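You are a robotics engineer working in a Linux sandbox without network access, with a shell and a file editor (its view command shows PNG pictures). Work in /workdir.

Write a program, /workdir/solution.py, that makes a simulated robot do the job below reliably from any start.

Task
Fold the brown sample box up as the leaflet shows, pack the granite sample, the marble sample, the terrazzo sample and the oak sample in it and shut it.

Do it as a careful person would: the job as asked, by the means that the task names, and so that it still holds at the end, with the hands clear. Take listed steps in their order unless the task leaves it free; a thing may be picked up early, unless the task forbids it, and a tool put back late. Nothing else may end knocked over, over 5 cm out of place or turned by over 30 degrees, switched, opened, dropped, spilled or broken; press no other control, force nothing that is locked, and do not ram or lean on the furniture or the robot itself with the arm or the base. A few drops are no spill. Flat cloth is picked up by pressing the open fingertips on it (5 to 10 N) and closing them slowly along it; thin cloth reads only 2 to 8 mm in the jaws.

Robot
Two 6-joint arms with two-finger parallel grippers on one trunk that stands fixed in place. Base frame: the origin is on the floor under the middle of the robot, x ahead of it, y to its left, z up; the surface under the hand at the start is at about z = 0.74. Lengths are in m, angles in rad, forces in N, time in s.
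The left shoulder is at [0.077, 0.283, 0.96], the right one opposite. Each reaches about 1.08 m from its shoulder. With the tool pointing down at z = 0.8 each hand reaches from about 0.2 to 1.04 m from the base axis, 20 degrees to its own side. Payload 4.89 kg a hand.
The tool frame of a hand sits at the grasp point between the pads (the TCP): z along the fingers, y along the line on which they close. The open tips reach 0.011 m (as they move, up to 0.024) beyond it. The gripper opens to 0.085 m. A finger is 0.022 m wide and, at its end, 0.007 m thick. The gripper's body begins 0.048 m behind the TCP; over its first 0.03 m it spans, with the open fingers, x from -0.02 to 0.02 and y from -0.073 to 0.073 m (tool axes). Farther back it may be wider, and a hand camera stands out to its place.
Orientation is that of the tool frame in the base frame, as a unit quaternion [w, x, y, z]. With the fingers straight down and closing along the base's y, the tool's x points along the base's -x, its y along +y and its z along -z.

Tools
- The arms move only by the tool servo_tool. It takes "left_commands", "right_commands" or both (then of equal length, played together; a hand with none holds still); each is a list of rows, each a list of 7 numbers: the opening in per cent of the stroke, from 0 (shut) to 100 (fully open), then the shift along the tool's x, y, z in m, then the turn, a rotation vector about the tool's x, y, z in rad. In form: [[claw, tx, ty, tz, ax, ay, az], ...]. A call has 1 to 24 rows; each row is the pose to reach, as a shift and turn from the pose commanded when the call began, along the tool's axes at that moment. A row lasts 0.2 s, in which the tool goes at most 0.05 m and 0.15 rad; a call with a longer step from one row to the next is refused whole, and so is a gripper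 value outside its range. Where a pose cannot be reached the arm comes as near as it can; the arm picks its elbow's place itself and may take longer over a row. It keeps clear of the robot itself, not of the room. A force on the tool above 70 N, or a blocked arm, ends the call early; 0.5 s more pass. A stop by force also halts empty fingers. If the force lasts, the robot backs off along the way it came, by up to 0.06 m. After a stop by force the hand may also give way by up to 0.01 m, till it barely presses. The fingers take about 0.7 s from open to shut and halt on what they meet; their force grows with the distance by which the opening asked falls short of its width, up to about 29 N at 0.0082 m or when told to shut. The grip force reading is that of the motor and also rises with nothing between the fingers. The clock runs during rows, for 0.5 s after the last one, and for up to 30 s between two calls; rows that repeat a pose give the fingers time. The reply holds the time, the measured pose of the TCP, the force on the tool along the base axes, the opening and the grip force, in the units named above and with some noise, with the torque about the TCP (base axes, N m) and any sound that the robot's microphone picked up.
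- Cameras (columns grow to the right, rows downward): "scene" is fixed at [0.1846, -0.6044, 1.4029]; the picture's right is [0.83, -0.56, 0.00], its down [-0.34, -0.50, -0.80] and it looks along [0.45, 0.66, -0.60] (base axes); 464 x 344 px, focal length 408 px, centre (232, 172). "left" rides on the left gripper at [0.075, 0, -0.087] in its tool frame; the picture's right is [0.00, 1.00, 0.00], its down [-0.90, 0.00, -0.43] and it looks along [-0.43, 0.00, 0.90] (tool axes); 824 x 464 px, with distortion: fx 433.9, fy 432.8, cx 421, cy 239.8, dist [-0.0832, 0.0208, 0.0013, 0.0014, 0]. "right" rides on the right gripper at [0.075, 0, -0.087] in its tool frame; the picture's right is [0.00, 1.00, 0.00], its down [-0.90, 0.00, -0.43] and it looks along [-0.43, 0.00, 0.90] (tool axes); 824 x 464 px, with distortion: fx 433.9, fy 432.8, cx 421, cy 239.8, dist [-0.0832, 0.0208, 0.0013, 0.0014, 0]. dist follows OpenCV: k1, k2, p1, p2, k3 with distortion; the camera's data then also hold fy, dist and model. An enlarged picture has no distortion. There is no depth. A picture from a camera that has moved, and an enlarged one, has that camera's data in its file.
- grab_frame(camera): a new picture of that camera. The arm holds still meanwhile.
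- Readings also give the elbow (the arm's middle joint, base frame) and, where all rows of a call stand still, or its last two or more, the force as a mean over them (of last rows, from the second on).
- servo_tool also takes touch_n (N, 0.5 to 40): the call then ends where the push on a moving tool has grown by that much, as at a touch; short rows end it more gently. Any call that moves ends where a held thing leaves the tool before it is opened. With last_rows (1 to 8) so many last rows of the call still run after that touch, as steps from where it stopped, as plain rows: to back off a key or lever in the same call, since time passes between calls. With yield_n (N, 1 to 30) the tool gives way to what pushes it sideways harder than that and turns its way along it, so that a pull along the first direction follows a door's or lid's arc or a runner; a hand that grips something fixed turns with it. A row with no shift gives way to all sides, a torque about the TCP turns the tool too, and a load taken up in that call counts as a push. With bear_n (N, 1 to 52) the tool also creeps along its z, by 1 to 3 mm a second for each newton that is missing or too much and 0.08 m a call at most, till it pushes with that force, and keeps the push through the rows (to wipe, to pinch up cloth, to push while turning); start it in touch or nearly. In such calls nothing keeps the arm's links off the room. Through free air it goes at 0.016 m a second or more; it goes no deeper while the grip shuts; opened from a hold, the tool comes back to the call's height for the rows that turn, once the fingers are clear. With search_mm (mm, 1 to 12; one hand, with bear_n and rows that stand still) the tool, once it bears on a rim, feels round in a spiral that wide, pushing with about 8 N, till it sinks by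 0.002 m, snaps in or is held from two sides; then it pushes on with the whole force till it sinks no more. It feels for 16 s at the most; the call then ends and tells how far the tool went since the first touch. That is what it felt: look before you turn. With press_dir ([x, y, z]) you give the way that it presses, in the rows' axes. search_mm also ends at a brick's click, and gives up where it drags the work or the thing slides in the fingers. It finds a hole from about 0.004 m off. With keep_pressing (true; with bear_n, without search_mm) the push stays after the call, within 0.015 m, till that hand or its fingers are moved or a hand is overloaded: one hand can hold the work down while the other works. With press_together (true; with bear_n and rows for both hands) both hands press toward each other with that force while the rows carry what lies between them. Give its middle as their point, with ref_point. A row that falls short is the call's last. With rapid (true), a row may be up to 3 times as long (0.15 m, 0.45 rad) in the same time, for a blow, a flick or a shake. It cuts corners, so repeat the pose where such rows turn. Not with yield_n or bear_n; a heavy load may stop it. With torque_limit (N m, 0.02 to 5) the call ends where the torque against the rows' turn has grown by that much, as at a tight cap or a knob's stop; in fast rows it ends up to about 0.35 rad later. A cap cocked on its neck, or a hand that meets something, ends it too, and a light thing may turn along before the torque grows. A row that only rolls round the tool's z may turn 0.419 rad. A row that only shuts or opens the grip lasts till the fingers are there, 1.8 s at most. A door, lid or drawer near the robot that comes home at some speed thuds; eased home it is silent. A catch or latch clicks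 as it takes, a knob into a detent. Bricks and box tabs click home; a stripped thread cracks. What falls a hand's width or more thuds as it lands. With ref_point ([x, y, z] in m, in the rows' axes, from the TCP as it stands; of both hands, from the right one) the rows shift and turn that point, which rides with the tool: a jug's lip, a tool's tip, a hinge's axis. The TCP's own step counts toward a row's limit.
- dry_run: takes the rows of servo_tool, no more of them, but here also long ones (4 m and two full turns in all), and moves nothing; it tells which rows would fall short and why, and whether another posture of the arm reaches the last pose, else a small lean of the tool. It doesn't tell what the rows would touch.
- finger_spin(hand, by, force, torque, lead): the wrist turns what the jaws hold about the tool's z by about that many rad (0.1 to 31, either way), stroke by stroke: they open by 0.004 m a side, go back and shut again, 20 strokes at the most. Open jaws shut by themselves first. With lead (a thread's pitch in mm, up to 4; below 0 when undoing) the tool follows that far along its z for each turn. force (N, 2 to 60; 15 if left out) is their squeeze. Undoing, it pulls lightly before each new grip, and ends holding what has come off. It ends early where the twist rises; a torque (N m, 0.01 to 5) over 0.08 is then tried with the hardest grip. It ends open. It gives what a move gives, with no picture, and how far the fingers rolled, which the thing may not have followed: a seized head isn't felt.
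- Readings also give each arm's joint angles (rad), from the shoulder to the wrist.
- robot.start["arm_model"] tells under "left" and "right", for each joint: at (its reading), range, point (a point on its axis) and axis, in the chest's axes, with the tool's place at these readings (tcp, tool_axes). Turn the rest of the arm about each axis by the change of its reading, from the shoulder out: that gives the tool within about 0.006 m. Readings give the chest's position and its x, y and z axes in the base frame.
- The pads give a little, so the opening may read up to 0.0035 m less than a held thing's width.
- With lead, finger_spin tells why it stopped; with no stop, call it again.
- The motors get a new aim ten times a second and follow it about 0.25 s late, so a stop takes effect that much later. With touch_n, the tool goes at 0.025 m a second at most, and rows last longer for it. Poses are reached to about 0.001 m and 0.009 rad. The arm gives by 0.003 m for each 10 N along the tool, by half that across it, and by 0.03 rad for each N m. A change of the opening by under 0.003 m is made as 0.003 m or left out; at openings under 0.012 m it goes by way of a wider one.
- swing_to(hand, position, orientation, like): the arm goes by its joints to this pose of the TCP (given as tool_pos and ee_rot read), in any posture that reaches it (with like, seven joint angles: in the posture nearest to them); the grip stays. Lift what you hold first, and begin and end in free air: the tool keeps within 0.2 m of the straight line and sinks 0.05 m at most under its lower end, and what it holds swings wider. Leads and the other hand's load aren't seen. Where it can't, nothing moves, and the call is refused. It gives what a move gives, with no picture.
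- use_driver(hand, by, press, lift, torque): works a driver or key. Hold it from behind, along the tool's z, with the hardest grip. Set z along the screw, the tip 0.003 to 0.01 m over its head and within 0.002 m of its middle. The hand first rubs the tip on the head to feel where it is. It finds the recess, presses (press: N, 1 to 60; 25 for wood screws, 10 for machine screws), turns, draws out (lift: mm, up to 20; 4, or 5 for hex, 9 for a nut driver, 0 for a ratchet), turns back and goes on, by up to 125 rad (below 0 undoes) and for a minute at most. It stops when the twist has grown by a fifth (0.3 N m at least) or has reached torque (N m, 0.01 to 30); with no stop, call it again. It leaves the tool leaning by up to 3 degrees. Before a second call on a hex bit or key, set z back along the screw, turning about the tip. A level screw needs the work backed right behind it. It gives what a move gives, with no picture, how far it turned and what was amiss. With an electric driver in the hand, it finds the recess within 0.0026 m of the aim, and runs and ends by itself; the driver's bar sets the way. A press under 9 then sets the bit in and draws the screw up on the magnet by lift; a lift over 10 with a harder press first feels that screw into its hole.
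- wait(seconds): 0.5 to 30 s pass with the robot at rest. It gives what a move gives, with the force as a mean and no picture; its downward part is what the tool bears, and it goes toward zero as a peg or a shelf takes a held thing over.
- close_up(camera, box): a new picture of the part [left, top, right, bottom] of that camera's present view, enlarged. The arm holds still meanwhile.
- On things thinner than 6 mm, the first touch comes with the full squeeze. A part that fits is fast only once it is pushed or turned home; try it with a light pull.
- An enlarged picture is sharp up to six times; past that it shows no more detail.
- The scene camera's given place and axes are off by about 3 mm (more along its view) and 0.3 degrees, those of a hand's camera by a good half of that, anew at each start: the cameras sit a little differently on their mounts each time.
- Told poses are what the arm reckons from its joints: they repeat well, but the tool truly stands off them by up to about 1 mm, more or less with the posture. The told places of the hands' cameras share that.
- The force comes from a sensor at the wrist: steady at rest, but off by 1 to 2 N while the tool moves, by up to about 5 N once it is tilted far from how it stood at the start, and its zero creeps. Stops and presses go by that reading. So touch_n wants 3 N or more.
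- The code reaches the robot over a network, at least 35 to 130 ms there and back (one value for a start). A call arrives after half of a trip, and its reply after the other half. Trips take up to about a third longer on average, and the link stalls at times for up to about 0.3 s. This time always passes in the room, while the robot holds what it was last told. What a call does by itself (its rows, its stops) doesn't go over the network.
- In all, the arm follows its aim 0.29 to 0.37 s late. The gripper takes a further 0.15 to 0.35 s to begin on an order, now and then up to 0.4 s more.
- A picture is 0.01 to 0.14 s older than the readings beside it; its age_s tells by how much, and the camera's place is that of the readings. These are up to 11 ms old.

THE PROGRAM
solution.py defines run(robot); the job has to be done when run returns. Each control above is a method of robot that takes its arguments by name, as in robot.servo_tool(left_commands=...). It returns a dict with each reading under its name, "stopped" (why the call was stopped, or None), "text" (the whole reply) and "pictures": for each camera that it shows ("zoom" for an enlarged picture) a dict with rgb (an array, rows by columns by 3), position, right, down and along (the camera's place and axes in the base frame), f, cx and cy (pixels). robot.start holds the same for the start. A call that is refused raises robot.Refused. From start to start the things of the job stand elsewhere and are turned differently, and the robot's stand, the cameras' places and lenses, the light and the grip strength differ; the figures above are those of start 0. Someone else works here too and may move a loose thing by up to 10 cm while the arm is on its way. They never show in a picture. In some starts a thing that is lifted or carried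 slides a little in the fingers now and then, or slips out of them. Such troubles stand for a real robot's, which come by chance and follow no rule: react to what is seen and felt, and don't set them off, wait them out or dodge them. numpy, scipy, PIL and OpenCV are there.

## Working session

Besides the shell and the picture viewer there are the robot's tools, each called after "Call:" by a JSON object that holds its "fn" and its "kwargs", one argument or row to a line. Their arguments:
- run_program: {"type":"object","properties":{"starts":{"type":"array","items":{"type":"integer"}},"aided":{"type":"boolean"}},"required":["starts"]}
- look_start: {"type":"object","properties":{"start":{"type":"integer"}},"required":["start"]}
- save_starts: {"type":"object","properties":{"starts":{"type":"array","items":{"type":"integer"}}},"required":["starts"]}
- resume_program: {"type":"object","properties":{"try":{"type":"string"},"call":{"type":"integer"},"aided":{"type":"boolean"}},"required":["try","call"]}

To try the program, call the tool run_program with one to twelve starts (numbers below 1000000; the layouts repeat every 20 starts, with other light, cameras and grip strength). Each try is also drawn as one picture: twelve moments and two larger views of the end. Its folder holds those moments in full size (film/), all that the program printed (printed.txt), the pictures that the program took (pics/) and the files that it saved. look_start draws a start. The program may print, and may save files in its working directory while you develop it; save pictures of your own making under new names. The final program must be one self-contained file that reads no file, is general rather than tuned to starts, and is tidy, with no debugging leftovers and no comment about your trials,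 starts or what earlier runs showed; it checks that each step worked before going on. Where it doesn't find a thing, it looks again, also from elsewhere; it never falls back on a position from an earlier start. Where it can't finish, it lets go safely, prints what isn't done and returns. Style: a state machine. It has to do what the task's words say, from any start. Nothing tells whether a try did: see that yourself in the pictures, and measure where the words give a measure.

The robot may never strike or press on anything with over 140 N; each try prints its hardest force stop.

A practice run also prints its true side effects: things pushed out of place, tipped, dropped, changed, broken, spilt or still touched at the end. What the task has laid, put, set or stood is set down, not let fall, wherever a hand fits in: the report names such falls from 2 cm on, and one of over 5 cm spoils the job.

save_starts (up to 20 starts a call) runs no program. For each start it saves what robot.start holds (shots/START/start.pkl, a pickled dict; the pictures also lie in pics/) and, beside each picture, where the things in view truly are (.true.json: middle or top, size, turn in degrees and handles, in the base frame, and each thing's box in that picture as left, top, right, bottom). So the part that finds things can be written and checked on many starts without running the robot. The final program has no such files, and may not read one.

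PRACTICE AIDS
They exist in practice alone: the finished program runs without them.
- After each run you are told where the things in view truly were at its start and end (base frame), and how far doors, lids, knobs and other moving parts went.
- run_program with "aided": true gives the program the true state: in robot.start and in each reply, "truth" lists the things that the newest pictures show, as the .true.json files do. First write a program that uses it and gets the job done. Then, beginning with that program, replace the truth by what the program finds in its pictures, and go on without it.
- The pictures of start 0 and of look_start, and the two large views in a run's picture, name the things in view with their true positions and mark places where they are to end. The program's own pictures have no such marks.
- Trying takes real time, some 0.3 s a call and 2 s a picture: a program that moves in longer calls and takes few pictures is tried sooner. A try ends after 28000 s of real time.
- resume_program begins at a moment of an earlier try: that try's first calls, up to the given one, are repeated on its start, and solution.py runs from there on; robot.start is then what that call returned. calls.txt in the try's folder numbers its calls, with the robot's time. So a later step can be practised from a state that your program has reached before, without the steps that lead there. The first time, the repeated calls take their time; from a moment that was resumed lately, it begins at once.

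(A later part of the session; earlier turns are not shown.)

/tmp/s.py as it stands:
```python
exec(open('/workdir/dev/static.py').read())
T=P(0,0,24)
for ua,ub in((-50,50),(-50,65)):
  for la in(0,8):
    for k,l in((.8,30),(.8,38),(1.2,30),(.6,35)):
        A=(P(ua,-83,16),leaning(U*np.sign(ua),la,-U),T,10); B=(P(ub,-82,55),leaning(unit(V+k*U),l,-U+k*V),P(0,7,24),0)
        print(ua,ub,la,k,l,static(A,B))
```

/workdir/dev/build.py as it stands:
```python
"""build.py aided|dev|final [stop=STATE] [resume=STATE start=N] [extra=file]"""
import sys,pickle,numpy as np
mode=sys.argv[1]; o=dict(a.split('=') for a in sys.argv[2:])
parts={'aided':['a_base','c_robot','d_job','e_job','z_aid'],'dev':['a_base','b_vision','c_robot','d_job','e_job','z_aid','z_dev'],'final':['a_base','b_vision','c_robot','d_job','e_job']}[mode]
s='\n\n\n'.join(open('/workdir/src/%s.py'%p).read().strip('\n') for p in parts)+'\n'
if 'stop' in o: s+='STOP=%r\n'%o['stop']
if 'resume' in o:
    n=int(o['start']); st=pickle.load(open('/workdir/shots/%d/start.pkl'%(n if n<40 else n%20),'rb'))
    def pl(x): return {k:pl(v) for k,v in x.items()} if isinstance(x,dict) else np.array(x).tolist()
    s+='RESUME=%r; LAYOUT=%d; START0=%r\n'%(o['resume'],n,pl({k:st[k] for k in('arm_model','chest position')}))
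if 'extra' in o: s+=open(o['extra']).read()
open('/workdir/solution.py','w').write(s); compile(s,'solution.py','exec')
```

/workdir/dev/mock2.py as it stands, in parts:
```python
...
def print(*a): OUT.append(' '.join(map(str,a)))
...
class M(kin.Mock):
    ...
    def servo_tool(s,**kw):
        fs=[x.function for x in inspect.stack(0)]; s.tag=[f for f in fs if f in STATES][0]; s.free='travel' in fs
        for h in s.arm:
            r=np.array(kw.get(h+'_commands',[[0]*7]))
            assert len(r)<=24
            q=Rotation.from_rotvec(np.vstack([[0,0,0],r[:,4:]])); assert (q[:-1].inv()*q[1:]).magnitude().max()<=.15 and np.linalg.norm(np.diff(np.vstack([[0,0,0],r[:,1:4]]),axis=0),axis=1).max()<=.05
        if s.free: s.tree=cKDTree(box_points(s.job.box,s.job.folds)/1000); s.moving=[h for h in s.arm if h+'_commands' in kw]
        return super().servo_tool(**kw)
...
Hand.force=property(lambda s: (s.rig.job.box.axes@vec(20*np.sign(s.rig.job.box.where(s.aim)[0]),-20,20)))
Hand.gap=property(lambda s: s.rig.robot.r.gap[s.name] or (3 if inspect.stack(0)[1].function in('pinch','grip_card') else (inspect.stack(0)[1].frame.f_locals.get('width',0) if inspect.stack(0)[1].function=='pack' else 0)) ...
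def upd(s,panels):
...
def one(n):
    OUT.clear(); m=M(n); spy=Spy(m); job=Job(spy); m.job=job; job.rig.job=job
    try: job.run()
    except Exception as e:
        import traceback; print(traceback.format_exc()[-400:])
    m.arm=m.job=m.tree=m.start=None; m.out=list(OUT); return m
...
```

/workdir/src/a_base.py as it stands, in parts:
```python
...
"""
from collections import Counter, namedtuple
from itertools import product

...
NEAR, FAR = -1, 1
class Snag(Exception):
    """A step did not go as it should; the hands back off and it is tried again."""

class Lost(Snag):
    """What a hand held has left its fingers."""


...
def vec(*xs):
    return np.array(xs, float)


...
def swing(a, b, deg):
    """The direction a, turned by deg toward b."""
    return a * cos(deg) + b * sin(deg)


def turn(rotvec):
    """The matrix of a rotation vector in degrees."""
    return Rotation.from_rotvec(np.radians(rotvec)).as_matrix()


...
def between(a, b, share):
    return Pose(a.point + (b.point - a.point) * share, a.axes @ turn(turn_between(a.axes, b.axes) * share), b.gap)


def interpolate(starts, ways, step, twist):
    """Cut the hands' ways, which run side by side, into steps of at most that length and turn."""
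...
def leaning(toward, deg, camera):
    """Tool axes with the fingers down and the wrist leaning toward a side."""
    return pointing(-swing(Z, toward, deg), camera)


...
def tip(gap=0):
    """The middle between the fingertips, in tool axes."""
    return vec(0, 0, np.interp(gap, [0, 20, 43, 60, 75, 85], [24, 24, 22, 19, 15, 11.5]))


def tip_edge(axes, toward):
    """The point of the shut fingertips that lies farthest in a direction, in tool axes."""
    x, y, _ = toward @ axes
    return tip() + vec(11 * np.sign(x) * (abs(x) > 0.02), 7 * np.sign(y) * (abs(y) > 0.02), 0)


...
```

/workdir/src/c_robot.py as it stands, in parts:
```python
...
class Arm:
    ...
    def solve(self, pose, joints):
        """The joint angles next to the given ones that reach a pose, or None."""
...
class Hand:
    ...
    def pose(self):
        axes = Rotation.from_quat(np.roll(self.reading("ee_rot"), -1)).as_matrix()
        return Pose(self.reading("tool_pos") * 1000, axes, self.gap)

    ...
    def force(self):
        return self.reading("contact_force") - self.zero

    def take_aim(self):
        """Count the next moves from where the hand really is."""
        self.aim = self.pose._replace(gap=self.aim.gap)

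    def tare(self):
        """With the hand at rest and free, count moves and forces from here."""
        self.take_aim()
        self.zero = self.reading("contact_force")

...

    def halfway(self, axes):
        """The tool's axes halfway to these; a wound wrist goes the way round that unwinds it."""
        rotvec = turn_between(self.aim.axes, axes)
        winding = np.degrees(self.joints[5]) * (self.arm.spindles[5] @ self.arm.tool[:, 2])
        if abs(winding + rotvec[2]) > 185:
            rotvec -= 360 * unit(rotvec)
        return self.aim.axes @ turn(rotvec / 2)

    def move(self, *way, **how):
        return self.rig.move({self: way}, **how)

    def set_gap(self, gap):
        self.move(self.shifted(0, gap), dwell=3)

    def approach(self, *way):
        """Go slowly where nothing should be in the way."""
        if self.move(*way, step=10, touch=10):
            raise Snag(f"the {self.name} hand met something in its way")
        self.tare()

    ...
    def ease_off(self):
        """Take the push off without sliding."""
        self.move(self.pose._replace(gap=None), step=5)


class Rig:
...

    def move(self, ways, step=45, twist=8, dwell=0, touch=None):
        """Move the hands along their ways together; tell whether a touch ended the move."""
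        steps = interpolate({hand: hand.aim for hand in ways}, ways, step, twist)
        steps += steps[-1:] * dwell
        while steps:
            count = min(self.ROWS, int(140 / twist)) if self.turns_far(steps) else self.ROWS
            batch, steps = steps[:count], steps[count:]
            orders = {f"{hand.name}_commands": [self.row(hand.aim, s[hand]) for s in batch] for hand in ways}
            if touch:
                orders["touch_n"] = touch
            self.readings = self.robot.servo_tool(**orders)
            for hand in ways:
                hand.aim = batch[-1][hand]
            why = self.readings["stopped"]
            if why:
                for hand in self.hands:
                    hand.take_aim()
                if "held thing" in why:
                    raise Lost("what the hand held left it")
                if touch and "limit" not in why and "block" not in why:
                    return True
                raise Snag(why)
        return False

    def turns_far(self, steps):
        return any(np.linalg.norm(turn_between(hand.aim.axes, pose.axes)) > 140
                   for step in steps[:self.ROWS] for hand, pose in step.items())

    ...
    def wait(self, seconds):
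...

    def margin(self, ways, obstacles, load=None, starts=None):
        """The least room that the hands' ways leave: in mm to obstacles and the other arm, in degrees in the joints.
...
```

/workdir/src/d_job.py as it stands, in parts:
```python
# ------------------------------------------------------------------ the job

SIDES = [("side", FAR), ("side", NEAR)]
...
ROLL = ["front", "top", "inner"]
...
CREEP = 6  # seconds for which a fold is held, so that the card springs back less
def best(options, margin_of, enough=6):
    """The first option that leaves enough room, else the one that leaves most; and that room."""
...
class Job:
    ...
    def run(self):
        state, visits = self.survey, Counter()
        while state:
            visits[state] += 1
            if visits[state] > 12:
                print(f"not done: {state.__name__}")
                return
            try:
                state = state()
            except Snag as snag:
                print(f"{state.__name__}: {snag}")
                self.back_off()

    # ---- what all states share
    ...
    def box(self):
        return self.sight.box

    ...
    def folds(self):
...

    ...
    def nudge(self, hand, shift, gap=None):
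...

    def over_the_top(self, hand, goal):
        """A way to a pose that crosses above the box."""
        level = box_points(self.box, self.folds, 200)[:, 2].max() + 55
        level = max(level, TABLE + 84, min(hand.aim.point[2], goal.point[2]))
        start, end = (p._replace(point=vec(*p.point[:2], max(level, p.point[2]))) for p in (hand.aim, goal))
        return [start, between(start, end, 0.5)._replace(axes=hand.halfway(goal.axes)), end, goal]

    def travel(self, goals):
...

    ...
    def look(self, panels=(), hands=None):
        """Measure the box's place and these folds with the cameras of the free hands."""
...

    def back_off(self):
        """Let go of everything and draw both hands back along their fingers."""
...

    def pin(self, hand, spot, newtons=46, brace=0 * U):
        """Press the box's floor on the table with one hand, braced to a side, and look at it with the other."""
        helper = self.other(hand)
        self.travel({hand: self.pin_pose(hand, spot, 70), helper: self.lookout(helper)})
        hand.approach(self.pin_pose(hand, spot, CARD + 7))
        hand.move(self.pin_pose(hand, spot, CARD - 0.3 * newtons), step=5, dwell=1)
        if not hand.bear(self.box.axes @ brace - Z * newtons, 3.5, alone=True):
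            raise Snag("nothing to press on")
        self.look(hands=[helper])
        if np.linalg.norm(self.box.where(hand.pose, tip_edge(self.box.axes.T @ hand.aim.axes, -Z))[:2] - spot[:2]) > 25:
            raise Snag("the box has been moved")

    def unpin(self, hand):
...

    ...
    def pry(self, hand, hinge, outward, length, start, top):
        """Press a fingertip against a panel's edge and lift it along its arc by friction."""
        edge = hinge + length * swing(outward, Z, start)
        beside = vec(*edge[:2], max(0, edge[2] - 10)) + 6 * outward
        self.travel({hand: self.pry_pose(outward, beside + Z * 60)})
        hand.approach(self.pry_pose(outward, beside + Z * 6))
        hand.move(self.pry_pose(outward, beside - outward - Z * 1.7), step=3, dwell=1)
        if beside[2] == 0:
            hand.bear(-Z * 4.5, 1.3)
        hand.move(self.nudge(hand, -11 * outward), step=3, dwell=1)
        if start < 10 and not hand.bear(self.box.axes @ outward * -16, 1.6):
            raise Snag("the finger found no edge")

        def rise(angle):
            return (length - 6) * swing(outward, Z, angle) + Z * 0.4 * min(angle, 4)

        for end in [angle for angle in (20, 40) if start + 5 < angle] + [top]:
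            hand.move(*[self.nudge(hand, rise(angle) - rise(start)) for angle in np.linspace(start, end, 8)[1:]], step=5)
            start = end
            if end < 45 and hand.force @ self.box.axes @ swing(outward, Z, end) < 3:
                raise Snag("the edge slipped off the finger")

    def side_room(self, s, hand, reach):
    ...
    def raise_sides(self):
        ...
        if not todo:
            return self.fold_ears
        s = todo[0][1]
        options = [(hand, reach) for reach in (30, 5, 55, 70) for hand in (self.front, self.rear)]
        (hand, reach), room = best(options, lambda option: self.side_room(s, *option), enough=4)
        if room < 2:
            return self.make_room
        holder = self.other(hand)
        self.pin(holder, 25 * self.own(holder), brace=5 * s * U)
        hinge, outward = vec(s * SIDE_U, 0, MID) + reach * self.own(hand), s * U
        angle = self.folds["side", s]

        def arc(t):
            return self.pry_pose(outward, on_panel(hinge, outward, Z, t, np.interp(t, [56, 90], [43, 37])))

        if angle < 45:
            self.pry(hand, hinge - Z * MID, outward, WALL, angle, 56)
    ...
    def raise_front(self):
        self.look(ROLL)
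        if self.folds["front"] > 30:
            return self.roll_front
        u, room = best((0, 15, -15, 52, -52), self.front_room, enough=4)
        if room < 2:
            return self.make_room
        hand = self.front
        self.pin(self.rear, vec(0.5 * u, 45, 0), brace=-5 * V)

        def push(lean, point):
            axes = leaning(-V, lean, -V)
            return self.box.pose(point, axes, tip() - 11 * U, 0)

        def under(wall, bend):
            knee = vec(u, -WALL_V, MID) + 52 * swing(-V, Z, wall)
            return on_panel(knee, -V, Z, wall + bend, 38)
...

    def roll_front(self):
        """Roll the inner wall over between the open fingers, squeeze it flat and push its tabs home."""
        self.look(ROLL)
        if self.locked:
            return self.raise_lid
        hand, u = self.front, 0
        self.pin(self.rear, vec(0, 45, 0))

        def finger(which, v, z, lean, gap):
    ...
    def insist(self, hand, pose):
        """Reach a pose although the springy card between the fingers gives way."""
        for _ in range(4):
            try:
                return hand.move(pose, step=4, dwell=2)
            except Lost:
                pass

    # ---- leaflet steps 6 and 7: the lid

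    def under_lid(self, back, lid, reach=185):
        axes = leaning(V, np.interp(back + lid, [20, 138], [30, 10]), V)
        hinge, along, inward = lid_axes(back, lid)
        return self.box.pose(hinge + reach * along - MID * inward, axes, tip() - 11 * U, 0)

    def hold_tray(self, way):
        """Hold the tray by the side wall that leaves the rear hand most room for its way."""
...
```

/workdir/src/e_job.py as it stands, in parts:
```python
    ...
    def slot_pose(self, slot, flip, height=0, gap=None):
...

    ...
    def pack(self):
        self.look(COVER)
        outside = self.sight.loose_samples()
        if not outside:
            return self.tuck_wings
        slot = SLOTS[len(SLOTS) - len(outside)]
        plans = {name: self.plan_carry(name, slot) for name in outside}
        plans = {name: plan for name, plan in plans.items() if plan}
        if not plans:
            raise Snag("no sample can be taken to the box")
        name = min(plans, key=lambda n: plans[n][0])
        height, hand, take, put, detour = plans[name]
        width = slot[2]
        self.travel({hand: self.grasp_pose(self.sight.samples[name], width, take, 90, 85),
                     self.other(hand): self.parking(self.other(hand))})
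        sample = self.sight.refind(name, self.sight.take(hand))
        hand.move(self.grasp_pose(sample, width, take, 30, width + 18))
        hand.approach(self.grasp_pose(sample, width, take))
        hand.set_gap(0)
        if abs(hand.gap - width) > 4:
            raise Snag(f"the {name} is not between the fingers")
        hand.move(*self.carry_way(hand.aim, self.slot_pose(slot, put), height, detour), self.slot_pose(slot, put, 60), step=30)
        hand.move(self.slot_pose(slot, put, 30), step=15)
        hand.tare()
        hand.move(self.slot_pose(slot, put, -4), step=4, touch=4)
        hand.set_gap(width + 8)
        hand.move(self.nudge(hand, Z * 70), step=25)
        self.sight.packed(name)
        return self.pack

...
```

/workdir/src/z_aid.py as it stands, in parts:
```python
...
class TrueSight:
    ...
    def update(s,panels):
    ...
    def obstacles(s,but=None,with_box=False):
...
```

```bash
cd /workdir && python3 - <<'E'
def edit(p,*pairs):
    s=open(p).read()
    for a,b in pairs:
        if isinstance(a,tuple):
            i=s.index(a[0]); j=s.index(a[1],i); s=s[:i]+b+s[j:]
        else:
            assert a in s,a
            s=s.replace(a,b)
    open(p,'w').write(s)
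open('dev/ed.py','w').write('''def edit(p,*pairs):
    p='/workdir/src/'+p; s=open(p).read()
    for a,b in pairs:
        if isinstance(a,tuple):
            i=s.index(a[0]); j=s.index(a[1],i) if a[1] else len(s); s=s[:i]+b+s[j:]
        else:
            assert a in s,a
            s=s.replace(a,b)
    open(p,'w').write(s)
''')
edit('src/a_base.py',('from collections import','import re\nfrom collections import'),(('class Lost','# ------'),''))
edit('src/c_robot.py',(('    def move(self, ways, step','    def turns_far'),'''    def move(self, ways, step=45, twist=8, dwell=0, touch=None, carrying=False):
        """Move the hands along their ways together; tell whether a touch ended the move."""
        steps = interpolate({hand: hand.aim for hand in ways}, ways, step, twist)
        steps += steps[-1:] * dwell
        while steps:
            count = min(self.ROWS, int(140 / twist)) if self.turns_far(steps) else self.ROWS
            batch = steps[:count]
            orders = {f"{hand.name}_commands": [self.row(hand.aim, s[hand]) for s in batch] for hand in ways}
            if touch:
                orders["touch_n"] = touch
            self.readings = self.robot.servo_tool(**orders)
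            for hand in ways:
                hand.aim = batch[-1][hand]
            why = self.readings["stopped"]
            if why:
                row = re.search(r"row (\\d+)", why)
                rest = {hand: [s.get(hand, hand.aim) for s in steps[int(row[1]) - 1 if row else 0:]] for hand in self.hands}
                for hand in self.hands:
                    hand.take_aim()
                if "held thing" in why and not carrying:  # only springy card that gave way
                    return self.move(rest, step, twist, 0, touch)
                if touch and not re.search("held thing|limit|block", why):
                    return True
                raise Snag(why)
            steps = steps[count:]
        return False

'''))
edit('src/d_job.py',
('''        for end in [angle for angle in (20, 40) if start + 5 < angle] + [top]:
            hand.move(*[self.nudge(hand, rise(angle) - rise(start)) for angle in np.linspace(start, end, 8)[1:]], step=5)
            start = end
            if end < 45 and hand.force @ self.box.axes @ swing(outward, Z, end) < 3:
                raise Snag("the edge slipped off the finger")
''','''        for end, pace in ((max(36, start + 6), 1.5), (top, 3)):  # slowly while the crease gives way
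            angles = np.linspace(start, end, int((end - start) / pace) + 1)[1:]
            hand.move(*[self.nudge(hand, rise(angle) - rise(start)) for angle in angles], step=5)
            start = end
            if end < top and hand.force @ self.box.axes @ swing(outward, Z, end) < 2:
                raise Snag("the edge slipped off the finger")
'''),
('self.box.axes @ outward * -16, 1.6','self.box.axes @ outward * -21, 2'),
('(length - 6) * swing','(length - 8) * swing'),
('self.nudge(hand, -11 * outward)','self.nudge(hand, -12.5 * outward)'),
('newtons=46','newtons=52'),('brace=5 * s * U','brace=8 * s * U'),('brace=-5 * V','brace=-8 * V'),
('CARD - 0.3 * newtons','CARD - 0.33 * newtons'),
(('    def roll_front','    # ---- leaflet steps 6'),'''    def roll_pose(self, u, finger, v, z, lean, gap):
        """The pose that puts the tip of the inner (1) or outer (-1) finger at a point."""
        return self.box.pose(vec(u, v, z), leaning(-V, lean, -U), tip(gap) + V * finger * gap / 2, gap)

    def ridge_pose(self, s, slant, camera, z):
        """The edge of the fingertips lies across the rolled wall's ridge."""
        toward = swing(V, s * U, slant)
        axes = leaning(toward, 35, camera * np.cross(toward, Z))
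        return self.box.pose(vec(60 * s, -81, z), axes, tip_edge(axes, -Z), 0)

    def roll_room(self, option):
        s = option[0]
        ways = {self.front: [self.roll_pose(-45 * s, 0, -83, 15, 0, 10)],
                self.rear: [self.ridge_pose(*option, z) for z in (90, 45)]}
        return self.rig.margin(ways, self.sight.obstacles(), starts={hand: way[:1] for hand, way in ways.items()})

    def roll_front(self):
        """Roll the inner wall over between the open fingers, squeeze it flat and push its tabs home."""
        self.look(ROLL)
        if self.locked:
            return self.raise_lid
        options = [(s, slant, camera) for slant in (39, 25, 55) for s, camera in ((FAR, -1), (NEAR, 1), (NEAR, -1))]
        option, _ = best(options, self.roll_room, enough=10)
        hand, presser, u = self.front, self.rear, -45 * option[0]
        self.pin(presser, vec(0, 45, 0), newtons=42)
        self.travel({hand: self.roll_pose(u, 1, -180, 90, 25, 32)})
        hand.move(self.roll_pose(u, 1, -165, 62, 25, 32), dwell=2)
        hand.tare()
        hand.move(*[self.roll_pose(u, 1, v, z, 25, 32) for v, z in ((-135, 74), (-103, 82), (-85, 84))], step=10)
        hand.move(*[self.roll_pose(u, 1, v, z, 25, 32) for v, z in ((-74, 81), (-66, 75), (-64, 67), (-64, 53))], step=5)
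        for v, z, lean, gap in ((-93, 40, 12, 32), (-91, 36, 0, 32), (-90.5, 29, 0, 29), (-89.5, 22, 0, 24),
                                (-88.5, 17, 0, 17), (-88.3, 17, 0, 10)):
            hand.move(self.roll_pose(u, -1, v, z, lean, gap), step=4, dwell=2)
        hand.move(self.roll_pose(u, 0, -83.1, 15, 0, 0), step=4, dwell=2)
        if not 7 < hand.gap < 12:
            raise Snag("the rolled wall is not between the fingers")
        self.unpin(presser)
        presser.move(self.nudge(presser, Z * 80), self.ridge_pose(*option, 90))
        presser.approach(self.ridge_pose(*option, 62))
        for z in (50, 46, 43, 40, 37, 34, 31, 28, 25):
            presser.move(self.ridge_pose(*option, z), step=5, dwell=1)
            self.locked |= "click" in self.rig.readings["text"]
            if presser.force[2] > (44 if self.locked else 56):
                break
        self.rig.wait(CREEP / 2)
        presser.ease_off()
        presser.move(self.nudge(presser, Z * 30), self.nudge(presser, Z * 60 + V * 80), step=20)
        hand.ease_off()
        hand.set_gap(50)
        hand.move(self.nudge(hand, Z * 60), step=15)
        if self.locked:
            self.folds.update({side: 89 for side in SIDES}, front=90, top=88, inner=92)
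        return self.roll_front

'''),
('''                self.back_off()
''','''                with suppress(Snag):
                    self.back_off()
'''))
edit('src/a_base.py',('from itertools','from contextlib import suppress\nfrom itertools'))
edit('src/e_job.py',('self.slot_pose(slot, put, 60), step=30)','self.slot_pose(slot, put, 60),\n                  step=30, carrying=True)'))
E
sed -i "s/in('pinch','grip_card') else/in('pinch','grip_card') else 9 if inspect.stack(0)[1].function=='roll_front' else/" dev/mock2.py
export OMP_NUM_THREADS=1 OPENBLAS_NUM_THREADS=1; python3 dev/mock2.py -v | sed -E 's/carry [^;]*; //g; s/(raise_sides|raise_front|hold_tray|fold_wings) [^;]*; //g'
```

```text
raise_sides arms  19:13(lknu-rknu) 17:13(lknu-rknu) 10:13(lknu-rknu) 2:13(lknu-rknu) 3:13(lknu-rknu) +15
raise_sides leaf  10:5(lpad) 
pack       lim   4:-312(lq6) 
pack       sv    2:30(r) 
pack       samp  4:-3(lfol-gran) 10:1(rpad-oak ) 8:1(rpad-terr) 3:1(rpad-terr) 11:1(rpad-terr) +15
tuck_wings sv    15:30(r) 
t 634.4000000000102
0 roll_front [1, 39, -1] 25; tuck_wings ['right', 10] 10
1 roll_front [1, 39, -1] 25; tuck_wings ['right', 10] 12
2 roll_front [1, 39, -1] 25; tuck_wings ['right', 10] 10
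3 roll_front [1, 39, -1] 25; tuck_wings ['right', 10] 15
4 roll_front [1, 39, -1] 25; tuck_wings ['right', 10] 28
5 roll_front [1, 39, -1] 25; tuck_wings ['left', 15] 32
6 roll_front [1, 39, -1] 25; tuck_wings ['right', 15] 10
7 roll_front [1, 39, -1] 25; tuck_wings ['left', 10] 15
8 roll_front [1, 39, -1] 25; tuck_wings ['left', 10] 28
9 roll_front [1, 39, -1] 25; tuck_wings ['right', 10] 11
10 roll_front [1, 39, -1] 25; tuck_wings ['right', 10] 8
11 roll_front [1, 39, -1] 25; tuck_wings ['left', 15] 28
12 roll_front [1, 39, -1] 25; tuck_wings ['left', 15] 43
13 roll_front [1, 39, -1] 17; tuck_wings ['right', 10] 20
14 roll_front [1, 39, -1] 25; tuck_wings ['left', 10] 16
15 roll_front [1, 39, -1] 25; tuck_wings ['right', 6] 9
16 roll_front [1, 39, -1] 25; tuck_wings ['right', 10] 23
17 roll_front [1, 39, -1] 25; tuck_wings ['left', 10] 30
18 roll_front [1, 39, -1] 25; tuck_wings ['right', 10] 20
19 roll_front [1, 39, -1] 25; tuck_wings ['right', 10] 34
```

```bash
cd /workdir && export OMP_NUM_THREADS=1 OPENBLAS_NUM_THREADS=1; cat > /tmp/dbg.py <<'E'
import sys; sys.argv=['x','-v']; sys.path.insert(0,'/workdir/dev')
import mock2 as m2, numpy as np, inspect
st=m2.M.servo_tool
def f(s,**kw):
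    r=st(s,**kw)
    if s.tag=='pack': m2.print('|',[x.function for x in inspect.stack(0)[2:4]],np.degrees(s.arm['left'].q).round(),s.worst[('pack','lim')],s.worst[('pack','samp')],'\n')
    return r
m2.M.servo_tool=f
m=m2.one(4); print(' '.join(m.out[6:30]))
E
python3 /tmp/dbg.py
```

```text
fold_wings -1 45 fold_wings 1 15 hold_tray [-1, 40] 27 all
  File "/tmp/dbg.py", line 6, in f
    if s.tag=='pack': m2.print('|',[x.function for x in inspect.stack(0)[2:4]],np.degrees(s.arm['left'].q).round(),s.worst[('pack','lim')],s.worst[('pack','samp')],'\n')
                                                                                                                                           ~~~~~~~^^^^^^^^^^^^^^^^^
KeyError: ('pack', 'samp')
```

```bash
cd /workdir && export OMP_NUM_THREADS=1 OPENBLAS_NUM_THREADS=1; sed -i "s/,s.worst\[('pack','samp')\]//; s/m.out\[6:30\]/m.out[9:36]/" /tmp/dbg.py; python3 /tmp/dbg.py | cut -c1-330
```

```text
| ['move', 'travel'] [ 31.   6.  97. 103.  90.  48.] (np.float64(61.33384702457301), 'rq3') 
 carry granite [ 0. 36.] (70, 'left', 1, 1, [np.float64(205.0)]) 0.4s carry marble [ 0. 36.] (70, 'left', 1, 1, [np.float64(205.0)]) 0.2s carry terrazzo [ 0. 36.] (70, 'right', 1, -1, []) 0.1s carry oak [ 0. 36.] (70, 'right', 1, 1, []) 0.1s | ['move', 'travel'] [ 11.  -0. 107. 107.  90. -98.] (np.float64(56.993951509344654), 'l
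 | ['move', 'travel'] [  -5.   13.  122.  135.   90. -175.] (np.float64(-176.2052848497817), 'lq6') 
 | ['move', 'move'] [  -5.   21.  124.  145.   90. -175.] (np.float64(-176.20528484978175), 'lq6') 
 | ['move', 'move'] [  -5.   25.  125.  150.   90. -175.] (np.float64(-176.20528484978175), 'lq6') 
 | ['move', 'move'] [  -5.   25.  125.  150.   90. -175.] (np.float64(-176.20528484978175), 'lq6') 
 | ['move', 'move'] [  29.   36.   90.  126.   90. -175.] (np.float64(-312.4441899644004), 'lq6') 
 | ['move', 'move'] [  33.   33.   96.  129.   90. -175.] (np.float64(-312.4441899644004), 'lq6') 
 | ['move', 'move'] [  33.   36.   97.  133.   90. -175.] (np.float64(-312.4441899644004), 'lq6') 
 | ['move', 'move'] [  33.   39.   97.  137.   90. -175.] (np.float64(-312.4441899644004), 'lq6') 
 | ['move', 'move'] [  33.   39.   97.  137.   90. -175.] (np.float64(-312.4441899644004), 'lq6') 
 | ['move', 'move'] [  33.   33.   95.  128.   90. -175.] (np.float64(-312.4441899644004), 'lq6') 
 | ['move', 'travel'] [  32.   16.   89.  105.   90. -117.] (np.float64(-312.4441899644004), 'lq6') 
 | ['move', 'travel'] [ 31.   8.  95. 103.  90.  17.] (np.float64(-312.4441899644004), 'lq6') 
 | ['move', 'travel'] [ 31.   6.  97. 103.  90.  48.] (np.float64(-312.4441899644004), 'lq6') 
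 carry marble [  0. -33.] (70, 'left', 1, 1, [np.float64(205.0)]) 0.2s carry terrazzo [  0. -33.] (70, 'right', 1, -1, []) 0.1s carry oak [  0. -33.] (70, 'right', 1, 1, []) 0.1s | ['move', 'travel'] [ 12.  32.  93. 125.  90. 113.] (np.float64(-312.4441899644004), 'lq6') 
 | ['move', 'move'] [ 12.  37.  95. 132.  90. 113.] (np.float64(-312.4441899644004), 'lq6') 
 | ['move', 'move'] [ 12.  40.  96. 136.  90. 113.] (np.float64(-312.4441899644004), 'lq6') 
 | ['move', 'move'] [ 12.  40.  96. 136.  90. 113.] (np.float64(-312.4441899644004), 'lq6') 
 | ['move', 'move'] [ 37.  40.  83. 123.  90. 144.] (np.float64(-312.4441899644004), 'lq6') 
```

```bash
cd /workdir && export OMP_NUM_THREADS=1 OPENBLAS_NUM_THREADS=1; python3 - <<'E'
import sys; sys.path.insert(0,'dev'); from ed import edit
edit('c_robot.py',(('    def halfway','    def move(self, *way'),'''    def reaches(self, *way):
        joints = self.joints
        for step in interpolate({self: self.aim}, {self: way}, 100, 25):
            joints = self.arm.solve(step[self], joints)
            if joints is None:
                return False
        return True

'''))
edit('d_job.py',('''        return [start, between(start, end, 0.5)._replace(axes=hand.halfway(goal.axes)), end, goal]
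''','''        short = between(start, end, 0.5)
        long = short._replace(axes=short.axes @ turn(Z * 180))
        unwind = not hand.reaches(short, end) and hand.reaches(long, end)
        return [start, long if unwind else short, end, goal]
'''),('"""A way to a pose that crosses above the box."""','"""A way to a pose that crosses above the box; a wound wrist turns the long way round."""'))
E
python3 dev/mock2.py 4 7 12 2 15;  python3 dev/build.py aided
```

```text
raise_sides arms  2:13(lknu-rknu) 15:13(lknu-rknu) 12:13(lknu-rknu) 4:13(lknu-rknu) 7:13(lknu-rknu) 
pack       sv    2:30(r) 
pack       samp  4:1(rpad-terr) 12:1(rpad-terr) 7:1(rpad-oak ) 2:1(rpad-terr) 15:1(rpad-oak ) 
tuck_wings sv    15:30(r) 
t 631.4000000000095
4 hold_tray [-1, 40] 11
12 hold_tray [-1, 40] 8
```

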